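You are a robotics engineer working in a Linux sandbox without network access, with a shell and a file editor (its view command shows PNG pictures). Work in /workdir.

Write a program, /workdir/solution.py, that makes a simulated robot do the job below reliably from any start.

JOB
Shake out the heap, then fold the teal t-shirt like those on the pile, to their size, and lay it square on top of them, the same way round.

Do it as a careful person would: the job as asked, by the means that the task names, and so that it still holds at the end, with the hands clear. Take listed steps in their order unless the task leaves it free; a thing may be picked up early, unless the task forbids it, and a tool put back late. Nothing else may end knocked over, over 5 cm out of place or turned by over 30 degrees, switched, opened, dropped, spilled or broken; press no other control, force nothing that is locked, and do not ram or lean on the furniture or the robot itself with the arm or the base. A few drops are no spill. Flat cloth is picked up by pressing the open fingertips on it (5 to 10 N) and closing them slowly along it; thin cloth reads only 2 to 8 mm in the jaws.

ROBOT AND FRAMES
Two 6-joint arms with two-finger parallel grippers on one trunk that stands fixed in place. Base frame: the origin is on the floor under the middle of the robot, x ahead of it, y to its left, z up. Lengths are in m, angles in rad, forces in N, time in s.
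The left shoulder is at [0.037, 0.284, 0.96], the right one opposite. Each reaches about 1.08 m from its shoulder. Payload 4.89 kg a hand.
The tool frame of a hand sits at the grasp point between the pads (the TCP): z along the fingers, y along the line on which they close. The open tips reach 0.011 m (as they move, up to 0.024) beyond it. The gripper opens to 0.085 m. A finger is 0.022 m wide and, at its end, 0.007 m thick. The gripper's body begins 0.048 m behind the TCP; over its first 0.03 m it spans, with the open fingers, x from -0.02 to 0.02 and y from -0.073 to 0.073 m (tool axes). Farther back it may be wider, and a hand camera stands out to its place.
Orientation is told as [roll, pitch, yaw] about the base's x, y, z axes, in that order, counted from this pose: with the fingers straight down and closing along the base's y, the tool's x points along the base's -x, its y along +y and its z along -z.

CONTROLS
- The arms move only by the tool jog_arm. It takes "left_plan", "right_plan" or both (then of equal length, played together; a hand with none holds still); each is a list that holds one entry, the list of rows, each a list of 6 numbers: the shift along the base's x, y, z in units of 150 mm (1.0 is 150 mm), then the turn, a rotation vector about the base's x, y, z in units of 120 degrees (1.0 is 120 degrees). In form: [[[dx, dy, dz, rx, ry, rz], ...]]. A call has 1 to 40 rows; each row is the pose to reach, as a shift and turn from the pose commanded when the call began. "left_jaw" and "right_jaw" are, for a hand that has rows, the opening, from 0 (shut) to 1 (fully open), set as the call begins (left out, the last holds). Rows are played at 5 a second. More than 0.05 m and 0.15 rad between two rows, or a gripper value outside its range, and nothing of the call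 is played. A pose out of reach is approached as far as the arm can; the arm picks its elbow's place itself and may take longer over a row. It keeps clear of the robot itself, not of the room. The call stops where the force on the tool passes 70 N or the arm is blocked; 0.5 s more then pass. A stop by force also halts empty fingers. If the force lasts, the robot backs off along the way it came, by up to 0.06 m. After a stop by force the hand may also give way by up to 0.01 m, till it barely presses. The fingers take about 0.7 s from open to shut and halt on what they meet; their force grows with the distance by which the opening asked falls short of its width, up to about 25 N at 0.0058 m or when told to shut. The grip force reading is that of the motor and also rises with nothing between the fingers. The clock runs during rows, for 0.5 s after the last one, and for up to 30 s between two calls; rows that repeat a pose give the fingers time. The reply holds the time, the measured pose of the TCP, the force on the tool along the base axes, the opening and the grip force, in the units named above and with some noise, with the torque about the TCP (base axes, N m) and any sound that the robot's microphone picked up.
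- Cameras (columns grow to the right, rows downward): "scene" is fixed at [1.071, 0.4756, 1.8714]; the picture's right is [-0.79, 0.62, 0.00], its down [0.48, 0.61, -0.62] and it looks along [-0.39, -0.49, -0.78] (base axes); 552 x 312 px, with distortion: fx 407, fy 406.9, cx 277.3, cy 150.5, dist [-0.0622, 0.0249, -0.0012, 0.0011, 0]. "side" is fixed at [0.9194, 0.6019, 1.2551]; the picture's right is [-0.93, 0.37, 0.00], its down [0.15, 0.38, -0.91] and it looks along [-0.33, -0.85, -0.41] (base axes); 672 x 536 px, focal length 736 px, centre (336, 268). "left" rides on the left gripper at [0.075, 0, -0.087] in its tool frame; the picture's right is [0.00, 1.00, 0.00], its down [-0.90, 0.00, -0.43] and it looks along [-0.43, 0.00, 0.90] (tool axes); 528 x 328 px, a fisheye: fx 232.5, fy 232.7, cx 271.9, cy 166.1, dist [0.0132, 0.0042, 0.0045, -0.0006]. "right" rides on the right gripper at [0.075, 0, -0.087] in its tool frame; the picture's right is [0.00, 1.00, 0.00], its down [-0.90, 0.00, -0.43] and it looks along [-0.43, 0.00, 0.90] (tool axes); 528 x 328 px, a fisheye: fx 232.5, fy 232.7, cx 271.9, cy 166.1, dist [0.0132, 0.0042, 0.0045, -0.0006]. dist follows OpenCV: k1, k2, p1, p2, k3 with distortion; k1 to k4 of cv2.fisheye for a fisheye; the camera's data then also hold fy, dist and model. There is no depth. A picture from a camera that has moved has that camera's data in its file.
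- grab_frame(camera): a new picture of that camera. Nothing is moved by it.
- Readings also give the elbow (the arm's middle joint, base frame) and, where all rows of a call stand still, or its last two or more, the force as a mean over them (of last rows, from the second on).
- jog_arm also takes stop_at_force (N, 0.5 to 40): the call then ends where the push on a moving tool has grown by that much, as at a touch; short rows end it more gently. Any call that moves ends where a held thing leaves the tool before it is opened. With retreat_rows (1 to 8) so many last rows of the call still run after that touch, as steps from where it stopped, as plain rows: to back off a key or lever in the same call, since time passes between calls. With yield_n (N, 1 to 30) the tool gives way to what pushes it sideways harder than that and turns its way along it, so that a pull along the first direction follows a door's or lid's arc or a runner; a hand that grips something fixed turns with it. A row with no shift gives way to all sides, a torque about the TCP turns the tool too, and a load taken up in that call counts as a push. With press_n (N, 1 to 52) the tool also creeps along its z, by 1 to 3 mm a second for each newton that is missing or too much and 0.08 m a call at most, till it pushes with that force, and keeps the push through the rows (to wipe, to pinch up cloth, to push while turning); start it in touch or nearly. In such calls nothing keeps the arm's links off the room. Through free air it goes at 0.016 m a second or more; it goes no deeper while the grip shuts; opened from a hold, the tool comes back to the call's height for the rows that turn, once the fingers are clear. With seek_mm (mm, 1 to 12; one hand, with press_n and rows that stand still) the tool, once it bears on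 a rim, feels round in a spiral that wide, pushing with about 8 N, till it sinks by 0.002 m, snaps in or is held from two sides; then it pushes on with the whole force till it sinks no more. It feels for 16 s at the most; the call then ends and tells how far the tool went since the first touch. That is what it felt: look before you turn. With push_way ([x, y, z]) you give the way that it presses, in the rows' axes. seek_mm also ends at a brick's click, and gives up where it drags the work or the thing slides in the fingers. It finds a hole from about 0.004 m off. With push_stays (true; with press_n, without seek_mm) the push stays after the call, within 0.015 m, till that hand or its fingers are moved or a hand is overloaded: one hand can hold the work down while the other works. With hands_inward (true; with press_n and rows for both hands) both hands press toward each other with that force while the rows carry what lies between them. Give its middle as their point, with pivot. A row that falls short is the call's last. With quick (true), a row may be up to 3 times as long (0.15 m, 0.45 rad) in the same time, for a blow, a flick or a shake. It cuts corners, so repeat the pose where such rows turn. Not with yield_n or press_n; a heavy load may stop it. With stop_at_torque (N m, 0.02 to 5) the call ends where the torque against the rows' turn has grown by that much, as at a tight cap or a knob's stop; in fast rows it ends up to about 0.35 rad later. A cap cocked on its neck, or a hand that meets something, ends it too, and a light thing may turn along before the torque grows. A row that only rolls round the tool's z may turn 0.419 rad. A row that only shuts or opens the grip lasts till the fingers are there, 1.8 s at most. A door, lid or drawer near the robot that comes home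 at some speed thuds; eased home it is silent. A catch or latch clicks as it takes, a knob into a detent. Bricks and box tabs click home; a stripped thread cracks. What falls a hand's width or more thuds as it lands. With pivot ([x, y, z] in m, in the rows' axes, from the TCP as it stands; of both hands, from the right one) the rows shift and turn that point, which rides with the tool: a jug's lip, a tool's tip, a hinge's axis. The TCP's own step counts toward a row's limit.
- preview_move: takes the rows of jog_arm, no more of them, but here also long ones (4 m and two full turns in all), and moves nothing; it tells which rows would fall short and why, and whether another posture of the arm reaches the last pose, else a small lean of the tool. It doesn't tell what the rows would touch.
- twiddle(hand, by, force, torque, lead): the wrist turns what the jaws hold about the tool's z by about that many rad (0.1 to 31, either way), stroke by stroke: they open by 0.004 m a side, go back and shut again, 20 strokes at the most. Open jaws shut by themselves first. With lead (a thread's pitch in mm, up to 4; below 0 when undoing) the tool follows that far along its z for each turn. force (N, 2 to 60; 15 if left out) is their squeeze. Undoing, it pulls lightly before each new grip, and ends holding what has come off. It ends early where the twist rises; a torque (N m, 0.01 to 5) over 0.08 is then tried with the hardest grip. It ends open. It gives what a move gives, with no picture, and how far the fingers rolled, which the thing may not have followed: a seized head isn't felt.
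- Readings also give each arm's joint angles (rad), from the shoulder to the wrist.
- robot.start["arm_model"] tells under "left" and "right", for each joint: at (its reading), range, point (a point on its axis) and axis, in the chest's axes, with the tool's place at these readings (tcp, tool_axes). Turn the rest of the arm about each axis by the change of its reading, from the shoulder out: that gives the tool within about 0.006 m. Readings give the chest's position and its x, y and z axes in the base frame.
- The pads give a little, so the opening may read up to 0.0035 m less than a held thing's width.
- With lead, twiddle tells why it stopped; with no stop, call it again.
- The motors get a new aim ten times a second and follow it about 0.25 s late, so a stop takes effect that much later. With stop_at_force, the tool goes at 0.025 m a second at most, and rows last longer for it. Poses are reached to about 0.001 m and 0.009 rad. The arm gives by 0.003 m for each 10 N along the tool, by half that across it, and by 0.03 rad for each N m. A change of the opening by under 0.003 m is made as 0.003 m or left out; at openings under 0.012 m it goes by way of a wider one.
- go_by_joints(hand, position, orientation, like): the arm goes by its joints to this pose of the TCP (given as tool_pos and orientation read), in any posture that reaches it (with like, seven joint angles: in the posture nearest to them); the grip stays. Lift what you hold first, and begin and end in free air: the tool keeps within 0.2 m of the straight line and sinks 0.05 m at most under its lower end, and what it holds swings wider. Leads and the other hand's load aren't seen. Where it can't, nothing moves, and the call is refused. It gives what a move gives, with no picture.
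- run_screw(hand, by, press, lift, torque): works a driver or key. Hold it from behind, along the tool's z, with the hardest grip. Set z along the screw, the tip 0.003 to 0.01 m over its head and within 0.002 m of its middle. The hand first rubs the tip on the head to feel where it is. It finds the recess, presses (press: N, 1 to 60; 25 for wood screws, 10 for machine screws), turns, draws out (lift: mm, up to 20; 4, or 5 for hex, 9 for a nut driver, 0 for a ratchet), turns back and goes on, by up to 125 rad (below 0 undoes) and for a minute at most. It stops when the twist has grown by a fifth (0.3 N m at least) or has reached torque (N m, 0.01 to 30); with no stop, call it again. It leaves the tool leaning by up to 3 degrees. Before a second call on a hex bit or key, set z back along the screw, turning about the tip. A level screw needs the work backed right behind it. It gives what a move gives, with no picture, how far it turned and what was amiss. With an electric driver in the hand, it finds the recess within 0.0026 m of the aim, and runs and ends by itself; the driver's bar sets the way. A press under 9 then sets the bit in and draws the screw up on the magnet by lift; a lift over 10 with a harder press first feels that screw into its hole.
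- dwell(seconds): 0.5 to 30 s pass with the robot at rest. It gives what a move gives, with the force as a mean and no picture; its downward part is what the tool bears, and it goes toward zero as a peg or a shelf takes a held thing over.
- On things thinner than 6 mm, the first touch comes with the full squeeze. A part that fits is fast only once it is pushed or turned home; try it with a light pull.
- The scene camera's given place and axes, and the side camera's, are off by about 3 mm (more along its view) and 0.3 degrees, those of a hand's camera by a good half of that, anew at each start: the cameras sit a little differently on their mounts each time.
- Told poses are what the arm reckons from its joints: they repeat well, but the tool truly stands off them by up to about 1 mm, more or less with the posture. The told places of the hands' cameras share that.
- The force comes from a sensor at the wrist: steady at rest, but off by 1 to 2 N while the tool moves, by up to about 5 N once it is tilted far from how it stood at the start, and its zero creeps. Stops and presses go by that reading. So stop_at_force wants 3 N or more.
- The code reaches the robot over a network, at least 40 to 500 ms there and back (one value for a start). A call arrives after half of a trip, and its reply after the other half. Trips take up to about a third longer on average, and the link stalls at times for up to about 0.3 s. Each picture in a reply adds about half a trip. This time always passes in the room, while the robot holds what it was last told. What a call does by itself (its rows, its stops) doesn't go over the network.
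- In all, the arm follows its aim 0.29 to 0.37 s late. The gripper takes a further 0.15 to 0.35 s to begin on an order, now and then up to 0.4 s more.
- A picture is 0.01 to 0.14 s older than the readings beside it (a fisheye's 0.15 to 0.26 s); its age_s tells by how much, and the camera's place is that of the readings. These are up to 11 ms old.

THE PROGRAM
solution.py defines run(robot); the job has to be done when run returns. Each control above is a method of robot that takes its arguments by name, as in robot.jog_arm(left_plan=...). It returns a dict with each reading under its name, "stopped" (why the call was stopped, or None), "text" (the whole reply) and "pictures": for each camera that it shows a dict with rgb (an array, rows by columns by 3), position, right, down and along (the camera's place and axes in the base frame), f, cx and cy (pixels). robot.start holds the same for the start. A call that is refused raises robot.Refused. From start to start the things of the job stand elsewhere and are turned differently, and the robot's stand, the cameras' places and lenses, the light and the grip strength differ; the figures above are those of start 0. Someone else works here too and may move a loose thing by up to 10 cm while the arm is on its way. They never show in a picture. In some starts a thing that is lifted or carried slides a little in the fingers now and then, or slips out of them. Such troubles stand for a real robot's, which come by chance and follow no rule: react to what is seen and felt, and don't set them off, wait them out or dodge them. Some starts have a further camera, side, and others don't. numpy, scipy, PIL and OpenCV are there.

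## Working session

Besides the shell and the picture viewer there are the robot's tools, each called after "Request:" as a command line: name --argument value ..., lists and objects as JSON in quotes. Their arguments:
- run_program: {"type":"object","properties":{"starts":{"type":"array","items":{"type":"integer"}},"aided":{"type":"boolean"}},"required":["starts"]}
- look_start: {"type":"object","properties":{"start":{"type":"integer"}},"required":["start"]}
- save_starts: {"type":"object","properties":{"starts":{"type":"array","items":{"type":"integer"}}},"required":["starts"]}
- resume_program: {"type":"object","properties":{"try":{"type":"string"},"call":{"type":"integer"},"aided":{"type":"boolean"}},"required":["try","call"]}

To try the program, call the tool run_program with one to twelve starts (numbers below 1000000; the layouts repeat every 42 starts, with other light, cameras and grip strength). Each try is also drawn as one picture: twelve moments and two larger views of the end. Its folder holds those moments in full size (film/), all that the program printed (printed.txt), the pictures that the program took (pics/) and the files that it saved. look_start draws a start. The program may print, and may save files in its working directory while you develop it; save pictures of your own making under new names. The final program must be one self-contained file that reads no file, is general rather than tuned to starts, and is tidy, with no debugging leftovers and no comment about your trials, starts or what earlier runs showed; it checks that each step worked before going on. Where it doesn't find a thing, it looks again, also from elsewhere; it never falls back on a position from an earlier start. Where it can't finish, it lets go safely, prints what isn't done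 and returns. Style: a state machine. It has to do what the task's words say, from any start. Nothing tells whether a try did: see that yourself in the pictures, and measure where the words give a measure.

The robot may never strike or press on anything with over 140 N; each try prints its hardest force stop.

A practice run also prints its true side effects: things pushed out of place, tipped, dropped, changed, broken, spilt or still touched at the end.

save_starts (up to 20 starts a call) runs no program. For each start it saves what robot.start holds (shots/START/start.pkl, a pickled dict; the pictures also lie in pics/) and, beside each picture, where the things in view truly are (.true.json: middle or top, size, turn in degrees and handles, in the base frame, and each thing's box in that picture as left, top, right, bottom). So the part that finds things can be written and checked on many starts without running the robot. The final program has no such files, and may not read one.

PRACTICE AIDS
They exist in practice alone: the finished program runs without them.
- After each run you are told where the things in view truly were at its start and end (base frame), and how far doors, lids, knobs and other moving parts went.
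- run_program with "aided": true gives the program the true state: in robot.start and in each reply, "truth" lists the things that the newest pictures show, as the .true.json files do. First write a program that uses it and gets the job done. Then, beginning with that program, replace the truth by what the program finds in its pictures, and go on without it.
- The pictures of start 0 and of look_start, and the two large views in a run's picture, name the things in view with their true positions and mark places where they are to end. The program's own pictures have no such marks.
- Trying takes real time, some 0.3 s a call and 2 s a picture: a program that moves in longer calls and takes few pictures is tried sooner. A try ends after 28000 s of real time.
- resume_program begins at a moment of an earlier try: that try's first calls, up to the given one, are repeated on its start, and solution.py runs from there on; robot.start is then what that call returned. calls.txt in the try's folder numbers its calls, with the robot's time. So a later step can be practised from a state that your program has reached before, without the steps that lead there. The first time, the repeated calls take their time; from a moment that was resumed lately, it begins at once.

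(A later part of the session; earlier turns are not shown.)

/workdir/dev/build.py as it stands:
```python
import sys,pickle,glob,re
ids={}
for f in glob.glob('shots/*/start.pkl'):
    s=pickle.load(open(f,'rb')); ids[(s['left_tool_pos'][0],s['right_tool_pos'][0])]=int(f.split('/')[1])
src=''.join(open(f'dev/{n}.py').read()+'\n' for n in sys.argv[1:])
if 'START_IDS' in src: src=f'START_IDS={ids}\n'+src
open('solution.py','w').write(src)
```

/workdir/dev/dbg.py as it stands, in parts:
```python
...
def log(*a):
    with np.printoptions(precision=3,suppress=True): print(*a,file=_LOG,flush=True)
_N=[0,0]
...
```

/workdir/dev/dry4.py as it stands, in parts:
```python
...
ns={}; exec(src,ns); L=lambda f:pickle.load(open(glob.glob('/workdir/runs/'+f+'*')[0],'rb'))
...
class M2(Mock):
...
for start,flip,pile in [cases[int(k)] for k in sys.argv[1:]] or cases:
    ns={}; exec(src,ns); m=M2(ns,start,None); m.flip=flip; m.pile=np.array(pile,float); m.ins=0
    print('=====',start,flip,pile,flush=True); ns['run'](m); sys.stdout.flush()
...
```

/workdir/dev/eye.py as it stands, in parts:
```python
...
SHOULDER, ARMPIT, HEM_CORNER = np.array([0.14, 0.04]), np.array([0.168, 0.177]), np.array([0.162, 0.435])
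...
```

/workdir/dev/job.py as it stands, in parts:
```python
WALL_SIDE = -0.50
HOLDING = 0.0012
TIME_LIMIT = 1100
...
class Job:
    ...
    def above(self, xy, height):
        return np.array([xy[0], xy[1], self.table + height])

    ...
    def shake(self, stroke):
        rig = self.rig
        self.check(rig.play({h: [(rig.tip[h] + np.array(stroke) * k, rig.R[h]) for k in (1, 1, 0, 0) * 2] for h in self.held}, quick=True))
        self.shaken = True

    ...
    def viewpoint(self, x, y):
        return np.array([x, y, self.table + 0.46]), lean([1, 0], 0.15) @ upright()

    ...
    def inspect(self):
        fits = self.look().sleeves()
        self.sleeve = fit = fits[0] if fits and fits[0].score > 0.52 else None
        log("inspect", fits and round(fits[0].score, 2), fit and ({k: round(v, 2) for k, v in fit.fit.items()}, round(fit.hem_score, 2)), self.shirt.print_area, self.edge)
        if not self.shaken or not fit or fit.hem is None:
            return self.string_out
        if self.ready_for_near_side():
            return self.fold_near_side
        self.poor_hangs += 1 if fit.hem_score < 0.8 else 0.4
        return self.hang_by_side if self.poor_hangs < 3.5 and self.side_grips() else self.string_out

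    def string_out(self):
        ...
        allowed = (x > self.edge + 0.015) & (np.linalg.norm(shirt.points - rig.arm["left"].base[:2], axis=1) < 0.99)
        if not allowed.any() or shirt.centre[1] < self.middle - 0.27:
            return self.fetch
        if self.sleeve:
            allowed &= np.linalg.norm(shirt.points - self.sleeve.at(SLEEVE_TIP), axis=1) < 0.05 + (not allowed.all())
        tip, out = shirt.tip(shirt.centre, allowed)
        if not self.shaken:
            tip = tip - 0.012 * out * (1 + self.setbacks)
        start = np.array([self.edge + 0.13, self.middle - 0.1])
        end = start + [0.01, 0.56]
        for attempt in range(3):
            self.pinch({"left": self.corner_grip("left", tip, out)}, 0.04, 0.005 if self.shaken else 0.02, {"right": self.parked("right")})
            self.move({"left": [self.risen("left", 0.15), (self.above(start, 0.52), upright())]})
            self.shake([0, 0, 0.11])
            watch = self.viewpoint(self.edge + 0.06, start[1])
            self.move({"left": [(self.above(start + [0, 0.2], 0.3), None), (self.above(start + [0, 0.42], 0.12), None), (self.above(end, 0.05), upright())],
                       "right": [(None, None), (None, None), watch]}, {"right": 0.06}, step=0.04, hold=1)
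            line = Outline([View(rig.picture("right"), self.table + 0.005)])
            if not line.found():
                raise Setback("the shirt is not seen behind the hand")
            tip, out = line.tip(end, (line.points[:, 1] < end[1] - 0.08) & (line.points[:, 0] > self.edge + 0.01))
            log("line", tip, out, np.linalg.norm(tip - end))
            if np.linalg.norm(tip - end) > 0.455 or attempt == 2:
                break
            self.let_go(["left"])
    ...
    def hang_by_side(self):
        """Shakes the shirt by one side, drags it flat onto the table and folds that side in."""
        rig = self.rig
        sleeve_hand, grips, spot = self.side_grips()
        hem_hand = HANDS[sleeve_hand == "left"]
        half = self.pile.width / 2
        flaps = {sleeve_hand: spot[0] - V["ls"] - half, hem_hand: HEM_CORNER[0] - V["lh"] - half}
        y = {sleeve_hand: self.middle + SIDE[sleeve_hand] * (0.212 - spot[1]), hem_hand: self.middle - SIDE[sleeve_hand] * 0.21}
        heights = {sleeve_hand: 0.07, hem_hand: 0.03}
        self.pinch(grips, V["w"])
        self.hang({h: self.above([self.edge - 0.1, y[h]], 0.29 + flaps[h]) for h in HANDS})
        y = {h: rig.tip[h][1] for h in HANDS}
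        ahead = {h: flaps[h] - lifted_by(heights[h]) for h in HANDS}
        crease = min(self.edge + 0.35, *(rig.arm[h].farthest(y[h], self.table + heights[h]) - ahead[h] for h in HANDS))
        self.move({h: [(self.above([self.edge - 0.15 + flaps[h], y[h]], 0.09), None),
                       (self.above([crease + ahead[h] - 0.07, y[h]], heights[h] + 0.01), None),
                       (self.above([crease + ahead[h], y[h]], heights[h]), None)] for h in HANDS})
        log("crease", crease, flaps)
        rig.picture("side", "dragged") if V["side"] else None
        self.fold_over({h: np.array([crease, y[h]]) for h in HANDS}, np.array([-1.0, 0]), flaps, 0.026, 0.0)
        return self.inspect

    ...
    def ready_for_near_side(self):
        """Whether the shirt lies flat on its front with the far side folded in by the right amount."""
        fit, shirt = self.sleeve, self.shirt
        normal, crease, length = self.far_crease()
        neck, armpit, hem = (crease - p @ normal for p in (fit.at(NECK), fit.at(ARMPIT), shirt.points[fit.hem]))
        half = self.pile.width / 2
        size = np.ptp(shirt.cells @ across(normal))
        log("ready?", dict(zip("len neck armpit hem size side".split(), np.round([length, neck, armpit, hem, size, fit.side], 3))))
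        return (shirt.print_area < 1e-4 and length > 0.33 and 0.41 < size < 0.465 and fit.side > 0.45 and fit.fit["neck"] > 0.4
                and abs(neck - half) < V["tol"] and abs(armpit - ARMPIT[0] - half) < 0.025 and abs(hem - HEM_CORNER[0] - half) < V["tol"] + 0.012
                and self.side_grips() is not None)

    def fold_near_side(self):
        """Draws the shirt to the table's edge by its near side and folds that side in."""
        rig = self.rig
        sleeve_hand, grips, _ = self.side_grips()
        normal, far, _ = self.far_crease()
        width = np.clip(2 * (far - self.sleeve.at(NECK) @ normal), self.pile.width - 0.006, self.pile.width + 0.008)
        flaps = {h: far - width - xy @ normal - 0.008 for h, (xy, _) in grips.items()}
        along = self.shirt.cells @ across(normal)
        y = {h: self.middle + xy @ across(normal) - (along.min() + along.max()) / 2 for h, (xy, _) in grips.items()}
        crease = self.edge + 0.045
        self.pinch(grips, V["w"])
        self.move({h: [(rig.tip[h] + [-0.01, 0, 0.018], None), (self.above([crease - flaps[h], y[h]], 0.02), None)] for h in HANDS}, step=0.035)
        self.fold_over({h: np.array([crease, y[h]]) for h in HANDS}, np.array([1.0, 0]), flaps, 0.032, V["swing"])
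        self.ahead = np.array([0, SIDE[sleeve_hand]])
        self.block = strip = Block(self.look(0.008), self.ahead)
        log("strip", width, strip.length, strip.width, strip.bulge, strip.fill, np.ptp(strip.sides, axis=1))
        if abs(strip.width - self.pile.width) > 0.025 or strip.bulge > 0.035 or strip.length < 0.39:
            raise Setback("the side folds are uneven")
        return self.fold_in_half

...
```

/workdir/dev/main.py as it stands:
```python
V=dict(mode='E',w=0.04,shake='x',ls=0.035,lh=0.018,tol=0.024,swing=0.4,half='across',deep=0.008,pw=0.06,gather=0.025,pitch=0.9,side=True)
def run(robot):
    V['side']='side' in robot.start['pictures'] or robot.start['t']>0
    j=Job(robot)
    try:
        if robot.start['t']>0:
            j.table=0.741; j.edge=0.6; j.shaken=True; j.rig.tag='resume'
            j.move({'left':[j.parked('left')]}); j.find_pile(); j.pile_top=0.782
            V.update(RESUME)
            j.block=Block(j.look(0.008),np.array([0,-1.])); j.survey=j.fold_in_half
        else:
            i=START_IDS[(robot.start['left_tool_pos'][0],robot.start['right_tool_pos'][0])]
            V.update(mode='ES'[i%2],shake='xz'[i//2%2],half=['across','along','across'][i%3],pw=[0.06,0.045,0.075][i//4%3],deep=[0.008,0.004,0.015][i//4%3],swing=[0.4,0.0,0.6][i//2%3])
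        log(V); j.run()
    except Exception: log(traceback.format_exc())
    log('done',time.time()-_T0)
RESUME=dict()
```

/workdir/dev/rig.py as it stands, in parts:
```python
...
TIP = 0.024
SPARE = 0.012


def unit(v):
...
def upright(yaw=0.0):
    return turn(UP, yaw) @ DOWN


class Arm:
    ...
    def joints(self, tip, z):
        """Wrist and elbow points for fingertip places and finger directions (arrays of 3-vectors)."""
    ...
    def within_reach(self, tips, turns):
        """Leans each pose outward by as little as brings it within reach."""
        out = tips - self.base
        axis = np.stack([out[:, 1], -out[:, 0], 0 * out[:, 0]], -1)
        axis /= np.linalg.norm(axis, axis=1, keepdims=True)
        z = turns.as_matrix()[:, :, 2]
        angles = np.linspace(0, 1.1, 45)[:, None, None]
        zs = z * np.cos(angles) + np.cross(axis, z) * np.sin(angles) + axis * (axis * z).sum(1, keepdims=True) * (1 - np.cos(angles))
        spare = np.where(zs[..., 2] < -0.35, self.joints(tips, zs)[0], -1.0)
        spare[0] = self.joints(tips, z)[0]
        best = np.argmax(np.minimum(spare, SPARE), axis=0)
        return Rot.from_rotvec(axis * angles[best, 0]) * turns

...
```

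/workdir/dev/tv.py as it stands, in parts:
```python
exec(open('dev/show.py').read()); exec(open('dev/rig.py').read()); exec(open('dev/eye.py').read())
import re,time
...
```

```bash
cd /workdir; python3 - <<'E'
s=open('dev/rig.py').read()
s=s.replace('''SPARE = 0.012
''','''SPARE = 0.012
WALL_SIDE = -0.505
''')
s=s.replace('''        """Leans each pose outward by as little as brings it within reach."""
''','''        """Leans each pose by as little as keeps the wrist off the right-hand wall and brings it within reach."""
        rolls = np.linspace(0, -0.8, 41)
        zs = np.array([Rot.from_euler("x", a).apply(turns.as_matrix()[:, :, 2]) for a in rolls])
        room = self.joints(tips, zs)[1][..., 1].min(-1)
        turns = Rot.from_rotvec(np.outer(rolls[np.argmax(np.minimum(room, WALL_SIDE), axis=0)], [1, 0, 0])) * turns
''')
open('dev/rig.py','w').write(s)
s=open('dev/job.py').read()
s=s.replace("WALL_SIDE = -0.50\n","")
s=s.replace("start = np.array([self.edge + 0.13, self.middle - 0.1])\n        end = start + [0.01, 0.56]","start = np.array([self.edge + 0.1, max(0.05, self.middle - 0.08)])\n        end = start + [0.04, 0.55]")
s=s.replace("(self.above(start, 0.52), upright())]})\n            self.shake([0, 0, 0.11])","(self.above(start, 0.6), upright())]})\n            self.shake([0, 0, -0.11])")
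s=s.replace("watch = self.viewpoint(self.edge + 0.06, start[1])","watch = self.viewpoint(self.edge + 0.06, start[1] - 0.03)")
s=s.replace('''[(self.above(start + [0, 0.2], 0.3), None), (self.above(start + [0, 0.42], 0.12), None), (self.above(end, 0.05), upright())],
                       "right": [(None, None), (None, None), watch]}''','''[(self.above(start, 0.48), None), (self.above(start + [0.02, 0.2], 0.29), upright()),
                                (self.above(start + [0.03, 0.4], 0.13), None), (self.above(end, 0.05), None)],
                       "right": [(None, None), (None, None), (None, None), watch]}''')
s=s.replace('abs(armpit - ARMPIT[0] - half) < 0.025 and abs(hem - HEM_CORNER[0] - half) < V["tol"] + 0.012','abs(armpit - ARMPIT[0] - half) < 0.028 and -V["hemtol"] < hem - HEM_CORNER[0] - half < 0.028')
s=s.replace("flaps = {h: far - width - xy @ normal - 0.008 for","flaps = {h: max(0.042, far - width - xy @ normal - 0.008) for")
s=s.replace('''log("inspect", fits and round(fits[0].score, 2), fit and ({k: round(v, 2) for k, v in fit.fit.items()}, round(fit.hem_score, 2)), self.shirt.print_area, self.edge)''','''log("inspect", np.array([fits[0].score, *fits[0].fit.values(), fits[0].hem_score, self.shirt.print_area * 1e4]) if fits else None)''')
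s=s.replace('''log("ready?", dict(zip("len neck armpit hem size side".split(), np.round([length, neck, armpit, hem, size, fit.side], 3))))''','''log("ready? len neck armpit hem size side", np.array([length, neck, armpit, hem, size, fit.side]))''')
s=s.replace('log("crease", crease, flaps)','log("crease", crease, sleeve_hand, flaps[sleeve_hand], flaps[hem_hand])')
open('dev/job.py','w').write(s)
s=open('dev/dbg.py').read()
s=s.replace("print(*a,file=_LOG,flush=True)","print(*[round(float(x),3) if isinstance(x,float) else x for x in a],file=_LOG,flush=True)")
open('dev/dbg.py','w').write(s)
s=open('dev/main.py').read().replace("tol=0.024,","tol=0.024,hemtol=0.05,")
open('dev/main.py','w').write(s)
s=open('dev/dry4.py').read().replace("ns={}; exec(src,ns); m=M2","ns={}; exec(src,ns); ns['TIME_LIMIT']=230; m=M2")
open('dev/dry4.py','w').write(s)
E
python3 dev/build.py rig dbg eye job main; python3 dev/dry4.py 2>&1 | cut -c1-200 | head -60;  grep -E "^(strip|packet|watch|placed)" /tmp/dry/log.txt | cut -c1-200 | head
```

```text
===== 0 1 (0.825, -0.406, 20)
call 1 t=0 spare 0.031 wall -0.515 gap 0.150 twist 0.39 [0.7  0.26 1.23] [ 0.7  -0.02  1.23]
call 42 t=104 spare 0.082 wall -0.382 gap 0.003 twist 1.47 [0.79 0.18 0.77] [0.65 0.18 0.77]
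call 43 t=108 spare 0.135 wall -0.237 gap 0.003 twist 1.47 [0.79 0.18 0.77] [0.65 0.18 0.77]
call 44 t=109 spare 0.136 wall -0.236 gap 0.003 twist 1.47 [0.79 0.18 0.76] [0.65 0.18 0.76]
call 45 t=110 spare 0.080 wall -0.388 gap 0.003 twist 1.50 [ 0.8  -0.07  0.81] [ 0.67 -0.12  0.81]
survey 0;inspect 22;string_out 25;spread 43;inspect 60;hang_by_side 63;inspect 84;fold_near_side 89;fold_in_half 104;place 118;verify 144;
===== 1 -1 (0.825, -0.406, 20)
call 42 t=104 spare 0.014 wall -0.396 gap 0.013 twist 0.55 [ 0.77 -0.17  0.77] [ 0.66 -0.2   0.77]
call 43 t=108 spare 0.017 wall -0.378 gap 0.019 twist 0.55 [ 0.77 -0.17  0.77] [ 0.66 -0.2   0.77]
call 44 t=109 spare 0.018 wall -0.377 gap 0.019 twist 0.55 [ 0.77 -0.17  0.76] [ 0.66 -0.2   0.76]
call 45 t=110 spare 0.018 wall -0.377 gap 0.019 twist 0.60 [0.8  0.09 0.81] [0.66 0.12 0.81]
call 46 t=114 spare 0.126 wall -0.226 gap 0.029 twist 0.60 [0.8  0.09 0.81] [0.66 0.12 0.81]
call 47 t=115 spare 0.082 wall -0.382 gap 0.005 twist 0.60 [0.7  0.15 1.23] [ 0.7  -0.14  1.23]
survey 0;inspect 22;string_out 25;spread 44;inspect 61;hang_by_side 64;inspect 86;fold_near_side 90;fold_in_half 104;place 118;verify 145;
===== 2 -1 (0.98, -0.3, 23)
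call 46 t=111 spare 0.094 wall -0.375 gap 0.003 twist 1.60 [0.8  0.18 0.81] [0.67 0.2  0.81]
call 47 t=115 spare 0.113 wall -0.232 gap 0.003 twist 1.60 [0.8  0.18 0.81] [0.67 0.2  0.81]
call 48 t=116 spare 0.046 wall -0.340 gap 0.003 twist 1.60 [0.7  0.24 1.23] [ 0.7  -0.05  1.23]
survey 0;inspect 22;string_out 25;spread 43;inspect 61;hang_by_side 65;inspect 86;fold_near_side 90;fold_in_half 105;place 119;verify 146;
===== 7 1 (0.98, -0.34, -9)
call 42 t=105 spare 0.069 wall -0.368 gap -0.012 twist 0.71 [0.77 0.22 0.77] [0.66 0.24 0.77]
call 43 t=108 spare 0.098 wall -0.160 gap 0.014 twist 0.71 [0.77 0.22 0.77] [0.66 0.24 0.77]
call 44 t=110 spare 0.098 wall -0.158 gap 0.014 twist 0.71 [0.77 0.22 0.76] [0.66 0.24 0.76]
call 45 t=111 spare 0.040 wall -0.331 gap 0.014 twist 0.71 [ 0.8  -0.05  0.81] [ 0.66 -0.09  0.81]
survey 0;inspect 22;string_out 25;spread 44;inspect 61;hang_by_side 64;inspect 86;fold_near_side 90;fold_in_half 104;place 118;verify 145;
===== 4 -1 (0.742, -0.305, 35)
call 43 t=105 spare 0.045 wall -0.363 gap 0.014 twist 0.45 [ 0.77 -0.07  0.77] [ 0.66 -0.1   0.77]
call 44 t=109 spare 0.059 wall -0.328 gap 0.023 twist 0.45 [ 0.77 -0.07  0.77] [ 0.66 -0.1   0.77]
call 45 t=110 spare 0.060 wall -0.326 gap 0.023 twist 0.45 [ 0.77 -0.07  0.76] [ 0.66 -0.1   0.76]
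call 46 t=111 spare 0.060 wall -0.326 gap 0.023 twist 0.70 [0.8  0.19 0.81] [0.66 0.22 0.81]
call 48 t=116 spare 0.045 wall -0.338 gap 0.001 twist 0.70 [0.7  0.25 1.23] [ 0.7  -0.04  1.23]
survey 0;inspect 22;string_out 25;spread 43;inspect 61;hang_by_side 64;inspect 85;fold_near_side 90;fold_in_half 105;place 119;verify 146;
===== 9 1 (0.82, -0.297, -29)
call 42 t=105 spare 0.043 wall -0.336 gap 0.004 twist 1.63 [0.79 0.28 0.77] [0.65 0.29 0.77]
call 43 t=108 spare 0.060 wall -0.182 gap 0.004 twist 1.63 [0.79 0.28 0.77] [0.65 0.29 0.77]
call 44 t=110 spare 0.060 wall -0.181 gap 0.004 twist 1.63 [0.79 0.28 0.76] [0.65 0.29 0.76]
call 45 t=111 spare 0.060 wall -0.342 gap 0.004 twist 1.63 [0.8  0.03 0.81] [ 0.67 -0.02  0.81]
survey 0;inspect 20;string_out 23;spread 42;inspect 61;hang_by_side 64;inspect 86;fold_near_side 90;fold_in_half 104;place 119;verify 145;
strip 0.18 0.401 0.165 0.003 0.955 [0.142 0.159 0.164 0.168 0.168 0.164 0.166 0.167 0.169]
packet 0.216 0.164 0.002 0.969 [0.165 0.164 0.164 0.163 0.165 0.162 0.165 0.163 0.164]
watch (array([-0.   ,  0.001]), np.float64(0.22082561361011094), np.float64(0.18586872932551796), 0.008726646259971993)
placed [-0.001 -0.002 -0.01  -0.007] 0.209 0.174 0.0 1.001 -0.01 0.0
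```

```bash
cd /workdir && ls dev runs | head -100 && wc -l dev/*.py solution.py
```

```text
dev:
base.py
build.py
dbg.py
dry3.py
dry4.py
e1.py
e2.py
e3.py
eye.py
geo.py
job.py
kin.py
main.py
mock.py
mont.py
piles.pkl
rig.py
seg.py
show.py
sum.sh
tp.py
tv.py

runs:
004_start0
005_start0
005_start1
005_start2
007_start0
007_start1
007_start10
007_start11
007_start2
007_start3
007_start4
007_start5
007_start6
007_start7
007_start8
007_start9
    59 dev/base.py
     7 dev/build.py
    21 dev/dbg.py
    20 dev/dry3.py
    48 dev/dry4.py
    21 dev/e1.py
    57 dev/e2.py
   172 dev/e3.py
   232 dev/eye.py
    30 dev/geo.py
   440 dev/job.py
    13 dev/kin.py
    17 dev/main.py
    35 dev/mock.py
    12 dev/mont.py
   202 dev/rig.py
     4 dev/seg.py
    26 dev/show.py
    17 dev/tp.py
    23 dev/tv.py
   918 solution.py
  2374 total
```

```bash
cd /workdir && cat dev/job.py
```

```text
HOLDING = 0.0012
TIME_LIMIT = 1100


class Setback(Exception):
    """A step went wrong; the shirt is put down and looked at again."""


class GiveUp(Exception):
    """The job cannot be finished."""


def lifted_by(height, tension=0.15):
    """Reach that a dragged cloth loses when its end is held at this height."""
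    return math.sqrt(height ** 2 + 2 * height * tension) - tension * math.acosh(1 + height / tension)


class Job:
    def __init__(self, robot):
        self.rig = Rig(robot)
        self.table = 0.75
        self.edge = None
        self.middle = 0.12
        self.pile, self.pile_top = None, None
        self.shirt = self.sleeve = self.block = self.free_end = None
        self.held = set()
        self.shaken = False
        self.poor_hangs = 0
        self.setbacks = 0
        self.placings = 0
        self.ahead = None

    # Moving and gripping

    def above(self, xy, height):
        return np.array([xy[0], xy[1], self.table + height])

    def check(self, arrived):
        if any(self.rig.width(h) < HOLDING for h in self.held):
            raise Setback("the shirt left the fingers")
        if not arrived:
            raise Setback("a hand stopped short")

    def move(self, goals, jaw=None, **options):
        self.check(self.rig.move(goals, jaw, **options))

    def risen(self, hand, height=0.1):
        tip = self.rig.tip[hand]
        return self.above(tip, max(height, tip[2] - self.table)), None

    def feel(self, hand, xy, height):
        """Height of the surface under a place, by touch."""
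        rig = self.rig
        R = rig.arm[hand].pinch_pose(self.above(xy, 0), [0, 1])[1]
        self.move({hand: [(self.above(xy, height), R)]}, {hand: 0})
        for _ in range(4):
            rig.stand([hand], 16, press_n=4)
            if rig.force(hand)[2] > 2.5:
                level = rig.tip[hand][2]
                self.move({hand: [(rig.tip[hand] + 0.08 * UP, None)]})
                return level + 0.001
        raise GiveUp("no surface was felt under the hand")

    def pinch(self, places, opening, thickness=0.005, others=None):
        """Presses open fingertips on the cloth at each (place, turn) and closes them."""
        rig = self.rig
        goals = {h: [self.risen(h, thickness + 0.09), (self.above(xy, thickness + 0.08), R), (self.above(xy, thickness), R)]
                 for h, (xy, R) in places.items()}
        goals.update({h: [self.risen(h), pose, pose] for h, pose in (others or {}).items()})
        self.move(goals, {h: opening for h in places})
        rig.stand(places, 2 + round(thickness / 0.005), press_n=6)
        rig.stand(places, 1, {h: 0 for h in places}, press_n=6)
        if any(rig.width(h) < HOLDING for h in places):
            self.let_go(places)
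            raise Setback("a pinch closed on nothing")
        self.held |= set(places)

    def corner_grip(self, hand, corner, out):
        """Place and turn for pinching a corner that points a given way; None if out of reach."""
        xy, closing = (corner - 0.006 * out, out) if V["mode"] == "E" else (corner - 0.014 * out, across(out))
        pose = self.rig.arm[hand].pinch_pose(self.above(xy, 0), closing)
        return pose and (xy, pose[1])

    def let_go(self, hands, opening=0.045):
        self.held -= set(hands)
        self.rig.stand(hands, 1, {h: opening for h in hands})

    def shake(self, stroke):
        rig = self.rig
        self.check(rig.play({h: [(rig.tip[h] + np.array(stroke) * k, rig.R[h]) for k in (1, 1, 0, 0) * 2] for h in self.held}, quick=True))
        self.shaken = True

    def parked(self, hand):
        return np.array([0.62, SIDE[hand] * 0.33 + self.middle / 2, self.table + 0.38]), upright()

    def fold_over(self, feet, toward, flaps, end_height, swing):
        """Carries each held flap over its foot on the crease and lets it fall on the other side."""
        rig = self.rig
        goals = {}
        for h, foot in feet.items():
            flap = flaps[h]
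            tilt = lean(-toward, swing) @ rig.R[h]
            goals[h] = [(self.above(foot - 0.55 * flap * toward, 0.66 * flap + 0.01), None),
                        (self.above(foot, 0.84 * flap + 0.008), None),
                        (self.above(foot + 0.55 * flap * toward, 0.6 * flap + 0.015), tilt),
                        (self.above(foot + (flap - 0.4 * end_height) * toward, end_height), tilt)]
        self.move(goals, step=0.033)
        self.let_go(list(feet))

    # Looking

    def viewpoint(self, x, y):
        return np.array([x, y, self.table + 0.46]), lean([1, 0], 0.15) @ upright()

    def views(self, places, height):
        self.move({h: [self.risen(h), self.viewpoint(*xy)] for h, xy in places.items()}, {h: 0.06 for h in places}, hold=1)
        return [View(self.rig.picture(h), height) for h in places]

    def look(self, height=0.005):
        """The shirt's outline, from the usual place or else from others."""
        for x, y in ((0.70, self.middle), (0.78, -0.17), (0.78, 0.3), (0.6, 0.05)):
            views = self.views({h: (x, y + SIDE[h] * 0.145) for h in HANDS}, self.table + height)
            self.edge = self.edge or table_edge(views)
            self.shirt = Outline(views)
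            if self.shirt.found() and self.edge:
                return self.shirt
        raise GiveUp("the teal shirt is nowhere to be seen on the table")

    def find_pile(self):
        height = (self.pile_top or self.table + 0.04) - 0.005
        places = [self.pile.centre] if self.pile else []
        for place in places + [(0.86, -0.3), (1.0, -0.3), (0.86, 0.0), (0.86, 0.3)]:
            for _ in range(3):
                hand = "right" if place[1] < 0.1 else "left"
                pile = Pile(self.views({hand: (place[0] - 0.1, max(place[1], -0.33))}, height)[0], self.edge)
                if not pile.found:
                    break
                if pile.whole and np.linalg.norm(pile.centre - place) < 0.05:
                    self.pile = pile
                    return
                place = pile.centre
        raise GiveUp("the pile is nowhere to be seen")

    # States

    def survey(self):
        heap = self.look(0.01)
        self.table = self.feel("left", (self.edge + 0.1, heap.cells[:, 1].max() + 0.15), 0.07)
        self.find_pile()
        self.pile_top = self.feel("right", self.pile.centre, 0.09)
        self.middle = max(0.0, self.pile.cells[:, 1].max() + 0.275)
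        self.edge = None
        log("survey", self.table, self.pile_top, self.pile.centre, math.degrees(heading(self.pile.collar)), self.pile.length, self.pile.width, self.middle)
        return self.inspect

    def inspect(self):
        fits = self.look().sleeves()
        self.sleeve = fit = fits[0] if fits and fits[0].score > 0.52 else None
        log("inspect", np.array([fits[0].score, *fits[0].fit.values(), fits[0].hem_score, self.shirt.print_area * 1e4]) if fits else None)
        if not self.shaken or not fit or fit.hem is None:
            return self.string_out
        if self.ready_for_near_side():
            return self.fold_near_side
        self.poor_hangs += 1 if fit.hem_score < 0.8 else 0.4
        return self.hang_by_side if self.poor_hangs < 3.5 and self.side_grips() else self.string_out

    def string_out(self):
        """Shakes the shirt by one tip and draws it out into a line, till the tip held is a corner."""
        rig, shirt = self.rig, self.shirt
        self.poor_hangs = 0
        x, y = shirt.points.T
        allowed = (x > self.edge + 0.015) & (np.linalg.norm(shirt.points - rig.arm["left"].base[:2], axis=1) < 0.99)
        if not allowed.any() or shirt.centre[1] < self.middle - 0.27:
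            return self.fetch
        if self.sleeve:
            allowed &= np.linalg.norm(shirt.points - self.sleeve.at(SLEEVE_TIP), axis=1) < 0.05 + (not allowed.all())
        tip, out = shirt.tip(shirt.centre, allowed)
        if not self.shaken:
            tip = tip - 0.012 * out * (1 + self.setbacks)
        start = np.array([self.edge + 0.1, max(0.05, self.middle - 0.08)])
        end = start + [0.04, 0.55]
        for attempt in range(3):
            self.pinch({"left": self.corner_grip("left", tip, out)}, 0.04, 0.005 if self.shaken else 0.02, {"right": self.parked("right")})
            self.move({"left": [self.risen("left", 0.15), (self.above(start, 0.6), upright())]})
            self.shake([0, 0, -0.11])
            watch = self.viewpoint(self.edge + 0.06, start[1] - 0.03)
            self.move({"left": [(self.above(start, 0.48), None), (self.above(start + [0.02, 0.2], 0.29), upright()),
                                (self.above(start + [0.03, 0.4], 0.13), None), (self.above(end, 0.05), None)],
                       "right": [(None, None), (None, None), (None, None), watch]}, {"right": 0.06}, step=0.04, hold=1)
            line = Outline([View(rig.picture("right"), self.table + 0.005)])
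            if not line.found():
                raise Setback("the shirt is not seen behind the hand")
            tip, out = line.tip(end, (line.points[:, 1] < end[1] - 0.08) & (line.points[:, 0] > self.edge + 0.01))
            log("line", tip, out, np.linalg.norm(tip - end))
            if np.linalg.norm(tip - end) > 0.455 or attempt == 2:
                break
            self.let_go(["left"])
        self.free_end = self.corner_grip("right", tip, out)
        if not self.free_end:
            raise Setback("the shirt's free end is out of reach")
        return self.spread

    def fetch(self):
        """Brings the shirt from the right of the table to the place of work."""
        shirt = self.shirt
        tip, out = shirt.tip(self.rig.arm["left"].base[:2] + [0.7, -2.0], shirt.points[:, 0] > self.edge + 0.015)
        xy = (shirt.centre + tip) / 2
        on_pile = np.linalg.norm(self.pile.cells - xy, axis=1).min() < 0.03
        pose = self.rig.arm["right"].pinch_pose(self.above(xy, 0), [0, 1])
        if not pose:
            raise GiveUp("the shirt lies out of reach")
        self.pinch({"right": (xy, pose[1])}, 0.05, 0.03 + on_pile * (self.pile_top - self.table), {"left": self.parked("left")})
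        return self.put_down

    def hang(self, aims):
        """Lifts the shirt by both hands in front of the table, draws it out toward the aims and shakes it."""
        rig = self.rig
        line, span = rig.tip["left"] - rig.tip["right"], aims["left"] - aims["right"]
        spin = (heading(span) - heading(line) + math.pi) % math.tau - math.pi
        centre, share = (aims["left"] + aims["right"]) / 2, min(1, (np.linalg.norm(line) - 0.005) / np.linalg.norm(span))
        self.move({h: [(rig.tip[h] + [-0.02, 0, 0.12], None),
                       (centre + SIDE[h] * share * span / 2, upright(np.clip(heading(-rig.R[h][:2, 0]) + spin, -2.2, 2.2)))] for h in HANDS})
        if share < 0.98:
            taut = not rig.move({h: [(aims[h], None)] for h in HANDS}, step=0.004, stop_at_force=3)
            self.check(True)
            if taut:
                self.move({h: [(rig.tip[h] - SIDE[h] * 0.006 * unit(span), None)] for h in HANDS})
        self.shake([-0.12, 0, 0] if V["shake"] == "x" else [0, 0, 0.12])
        log("hung", np.linalg.norm(line), np.linalg.norm(rig.tip["left"] - rig.tip["right"]))

    def spread(self):
        """Holds the shirt by two opposite corners and drags it onto the table, which bares a sleeve."""
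        rig = self.rig
        self.pinch({"right": self.free_end}, 0.04)
        reach = min(0.53, np.linalg.norm(rig.tip["left"] - rig.tip["right"]) + 0.06)
        self.hang({h: self.above([self.edge - 0.1, self.middle + 0.04 + SIDE[h] * reach / 2], 0.36) for h in HANDS})
        y = {h: rig.tip[h][1] for h in HANDS}
        self.move({h: [(self.above([self.edge - 0.08, y[h]], 0.1), None), (self.above([self.edge + 0.33, y[h]], 0.05), None),
                       (self.above([self.edge + 0.36, y[h]], 0.025), None)] for h in HANDS})
        self.let_go(HANDS)
        return self.inspect

    def side_grips(self):
        """Grips on the bared sleeve and the hem corner of its side: the sleeve's hand, the grips, the sleeve grip's place in the pattern."""
        fit, shirt = self.sleeve, self.shirt
        for share in np.arange(0, 0.7, 0.05):
            spot = SLEEVE_TIP + share * (SHOULDER - SLEEVE_TIP)
            if fit.at(spot)[0] > self.edge + 0.002:
                break
        hem = shirt.points[fit.hem]
        corners = [(fit.at(spot), fit.axes @ unit([1, -0.3 - 3 * share])), (hem, shirt.outward[fit.hem])]
        if min(c[0][0] for c in corners) < self.edge - 0.005:
            return None
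        order = HANDS if corners[0][0][1] > hem[1] else HANDS[::-1]
        grips = {h: self.corner_grip(h, *corner) for h, corner in zip(order, corners)}
        return (order[0], grips, spot) if all(grips.values()) else None

    def hang_by_side(self):
        """Shakes the shirt by one side, drags it flat onto the table and folds that side in."""
        rig = self.rig
        sleeve_hand, grips, spot = self.side_grips()
        hem_hand = HANDS[sleeve_hand == "left"]
        half = self.pile.width / 2
        flaps = {sleeve_hand: spot[0] - V["ls"] - half, hem_hand: HEM_CORNER[0] - V["lh"] - half}
        y = {sleeve_hand: self.middle + SIDE[sleeve_hand] * (0.212 - spot[1]), hem_hand: self.middle - SIDE[sleeve_hand] * 0.21}
        heights = {sleeve_hand: 0.07, hem_hand: 0.03}
        self.pinch(grips, V["w"])
        self.hang({h: self.above([self.edge - 0.1, y[h]], 0.29 + flaps[h]) for h in HANDS})
        y = {h: rig.tip[h][1] for h in HANDS}
        ahead = {h: flaps[h] - lifted_by(heights[h]) for h in HANDS}
        crease = min(self.edge + 0.35, *(rig.arm[h].farthest(y[h], self.table + heights[h]) - ahead[h] for h in HANDS))
        self.move({h: [(self.above([self.edge - 0.15 + flaps[h], y[h]], 0.09), None),
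                       (self.above([crease + ahead[h] - 0.07, y[h]], heights[h] + 0.01), None),
                       (self.above([crease + ahead[h], y[h]], heights[h]), None)] for h in HANDS})
        log("crease", crease, sleeve_hand, flaps[sleeve_hand], flaps[hem_hand])
        rig.picture("side", "dragged") if V["side"] else None
        self.fold_over({h: np.array([crease, y[h]]) for h in HANDS}, np.array([-1.0, 0]), flaps, 0.026, 0.0)
        return self.inspect

    def far_crease(self):
        return straight_edge(self.shirt, np.array([1.0, 0.0]))

    def ready_for_near_side(self):
        """Whether the shirt lies flat on its front with the far side folded in by the right amount."""
        fit, shirt = self.sleeve, self.shirt
        normal, crease, length = self.far_crease()
        neck, armpit, hem = (crease - p @ normal for p in (fit.at(NECK), fit.at(ARMPIT), shirt.points[fit.hem]))
        half = self.pile.width / 2
        size = np.ptp(shirt.cells @ across(normal))
        log("ready? len neck armpit hem size side", np.array([length, neck, armpit, hem, size, fit.side]))
        return (shirt.print_area < 1e-4 and length > 0.33 and 0.41 < size < 0.465 and fit.side > 0.45 and fit.fit["neck"] > 0.4
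                and abs(neck - half) < V["tol"] and abs(armpit - ARMPIT[0] - half) < 0.028 and -V["hemtol"] < hem - HEM_CORNER[0] - half < 0.028
                and self.side_grips() is not None)

    def fold_near_side(self):
        """Draws the shirt to the table's edge by its near side and folds that side in."""
        rig = self.rig
        sleeve_hand, grips, _ = self.side_grips()
        normal, far, _ = self.far_crease()
        width = np.clip(2 * (far - self.sleeve.at(NECK) @ normal), self.pile.width - 0.006, self.pile.width + 0.008)
        flaps = {h: max(0.042, far - width - xy @ normal - 0.008) for h, (xy, _) in grips.items()}
        along = self.shirt.cells @ across(normal)
        y = {h: self.middle + xy @ across(normal) - (along.min() + along.max()) / 2 for h, (xy, _) in grips.items()}
        crease = self.edge + 0.045
        self.pinch(grips, V["w"])
        self.move({h: [(rig.tip[h] + [-0.01, 0, 0.018], None), (self.above([crease - flaps[h], y[h]], 0.02), None)] for h in HANDS}, step=0.035)
        self.fold_over({h: np.array([crease, y[h]]) for h in HANDS}, np.array([1.0, 0]), flaps, 0.032, V["swing"])
        self.ahead = np.array([0, SIDE[sleeve_hand]])
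        self.block = strip = Block(self.look(0.008), self.ahead)
        log("strip", width, strip.length, strip.width, strip.bulge, strip.fill, np.ptp(strip.sides, axis=1))
        if abs(strip.width - self.pile.width) > 0.025 or strip.bulge > 0.035 or strip.length < 0.39:
            raise Setback("the side folds are uneven")
        return self.fold_in_half

    def fold_in_half(self):
        """Lays the hem up to the collar."""
        strip = self.block
        near, far = sorted((1, -1), key=lambda s: s * strip.aside[0])
        crease = strip.front - self.pile.length
        grips, feet, flaps = {}, {}, {}
        for hand, s in (("left", far), ("right", near)):
            side = (strip.left if s > 0 else strip.right)
            along = strip.back_at(side - 0.03 * s) + (0.018 if V["half"] == "across" else 0.008)
            off = strip.sides_at(along + 0.012)[s > 0] - s * (0.008 if V["half"] == "across" else 0.022)
            if V["half"] == "across":
                toward = -SIDE[hand] * np.sign(strip.ahead[1]) * strip.ahead
                R = lean(toward, 0.35) @ upright(heading(toward))
            else:
                R = lean([1, 0], 0.42 * (hand == "right")) @ upright()
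            grips[hand] = (strip.at(along, off), R)
            feet[hand], flaps[hand] = strip.at(crease, side - s * 0.016), crease - along - 0.01
        self.pinch(grips, 0.045, 0.008)
        self.fold_over(feet, strip.ahead, flaps, 0.045, 0.0)
        self.block = packet = Block(self.look(0.015), strip.ahead)
        log("packet", packet.length, packet.width, packet.bulge, packet.fill, np.ptp(packet.sides, axis=1))
        if abs(packet.length - self.pile.length) > 0.04 or abs(packet.width - self.pile.width) > 0.035 or packet.bulge > 0.04:
            raise Setback("the last fold is uneven")
        self.placings = 0
        return self.place

    def laying_turn(self, hanging, pitch, tip):
        """The right hand's turn over the pile: pitched toward the collar, rolled clear of the wall."""
        collar = self.pile.collar
        for roll in np.arange(0, 0.9, 0.03):
            R = lean(collar, pitch) @ lean(-across(collar), roll) @ hanging
            if self.rig.arm["right"].joints(tip, R[:, 2])[1][:, 1].min() > WALL_SIDE:
                break
        return R, roll

    def place(self):
        """Lifts the packet by its fold and draws it onto the pile, front up."""
        rig, packet = self.rig, self.block
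        first = self.placings == 0
        self.placings += 1
        if first:
            self.move({"left": [self.parked("left")]})
            self.find_pile()
        top = self.pile_top - self.table
        off = np.mean(packet.sides[:3])
        xy = packet.at(packet.back_at(off) + V["deep"], off)
        front = -packet.ahead if first else packet.ahead
        roll = self.laying_turn(upright(), V["pitch"], self.above(self.pile.centre - 0.14 * self.pile.collar, top))[1]
        yaw = heading(packet.aside * np.sign(packet.aside[0] if first else 1))
        self.pinch({"right": (xy, lean(-across(front), roll) @ upright(yaw))}, V["pw"], 0.012 if first else top + 0.015)
        grip, lying = rig.R["right"], packet.length - V["gather"]

        def pose(back, height, pitch):
            collar = self.pile.collar
            tip = self.above(self.pile.centre + (packet.length / 2 - back) * collar, top + height)
            return tip, self.laying_turn(turn(UP, heading(collar) - heading(front)) @ grip, pitch, tip)[0]

        beyond = 0.04
        while pose(-beyond, lying, 0)[0][0] > rig.arm["right"].farthest(pose(-beyond, 0, 0)[0][1], self.pile_top + lying) and beyond > -0.06:
            beyond -= 0.01
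        path = [(self.above(xy + share * lying * packet.ahead, (not first) * top + height), None)
                for share, height in ((0.15, 0.4 * lying), (0.5, 0.8 * lying), (0.75, lying + 0.05))]
        self.move({"right": path + [pose(-beyond, lying + 0.06, 0.3)]}, step=0.035)
        self.watch_pile()
        rig.picture("side", "over") if V["side"] else None
        self.move({"right": [pose(-beyond, lying + 0.005, 0.3), pose(0.3 * lying, 0.77 * lying, 0.5 * V["pitch"]),
                             pose(0.65 * lying, 0.45 * lying, 0.8 * V["pitch"]), pose(lying, 0.025, V["pitch"])]}, step=0.025, hold=1)
        rig.picture("side", "laid") if V["side"] else None
        self.let_go(["right"], 0.03)
        self.move({"right": [pose(lying + 0.04, 0.035, V["pitch"]), pose(lying + 0.05, 0.13, V["pitch"])], "left": [self.parked("left")] * 2})
        return self.verify

    def watch_pile(self):
        """Looks with the free hand whether the pile still lies where it was seen."""
        known = self.pile
        pile = Pile(self.views({"left": (0.62, known.centre[1] + 0.36)}, self.pile_top - 0.005)[0], self.edge)
        log("watch", pile.found and (pile.centre - known.centre, pile.length, pile.width, heading(pile.collar) - heading(known.collar)))
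        if pile.found and abs(pile.length - known.length) < 0.025 and abs(pile.width - known.width) < 0.025:
            if np.linalg.norm(pile.centre - known.centre) > 0.02 or pile.collar @ known.collar < math.cos(0.12):
                known.centre, known.collar, known.cells = pile.centre, pile.collar, pile.cells

    def verify(self):
        pile = self.pile
        shirt = Outline(self.views({"right": (pile.centre[0] - 0.08, max(pile.centre[1], -0.33))}, self.pile_top + 0.012))
        rig = self.rig
        rig.picture("side", "end") if V["side"] else None
        if not shirt.found():
            raise Setback("the shirt is not on the pile")
        axes = np.array([pile.collar, across(pile.collar)])
        spans = np.percentile((shirt.cells - pile.centre) @ axes.T, [0.05, 99.95], axis=0)
        errors = spans * [[-1], [1]] - np.array([pile.length, pile.width]) / 2
        self.block = packet = Block(shirt, pile.collar)
        log("placed", errors.ravel(), packet.length, packet.width, packet.bulge, packet.fill, heading(packet.ahead) - heading(pile.collar), shirt.print_area)
        return None

    def put_down(self):
        """Lays down whatever is still held, on the place of work, and opens the hands."""
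        rig = self.rig
        self.held = {h for h in self.held if rig.width(h) >= HOLDING}
        if len(self.held) == 1:
            hand, = self.held
            other = HANDS[hand == "left"]
            start = np.array([self.edge + 0.14, self.middle - SIDE[hand] * 0.06])
            self.move({hand: [self.risen(hand, 0.5), (self.above(start, 0.5), upright()), (self.above(start + [0, SIDE[hand] * 0.17], 0.06), None)],
                       other: [self.risen(other), self.parked(other), (None, None)]}, {other: 0.045})
        elif self.held:
            shift = self.edge + 0.3 - max(rig.tip[h][0] for h in HANDS)
            self.move({h: [self.risen(h), (self.above(rig.tip[h][:2] + [shift, 0], 0.05), None)] for h in HANDS})
        self.let_go(HANDS)
        return self.inspect

    def run(self):
        state = self.survey
        while state:
            try:
                if self.rig.last["t"] > TIME_LIMIT:
                    raise GiveUp("time ran out")
                self.rig.tag = state.__name__
                log("STATE", state.__name__, self.rig.last["t"])
                state = state()
            except Setback as setback:
                log("SETBACK", setback)
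                self.setbacks += 1
                if self.setbacks > 12:
                    raise GiveUp(setback)
                state = self.put_down
```

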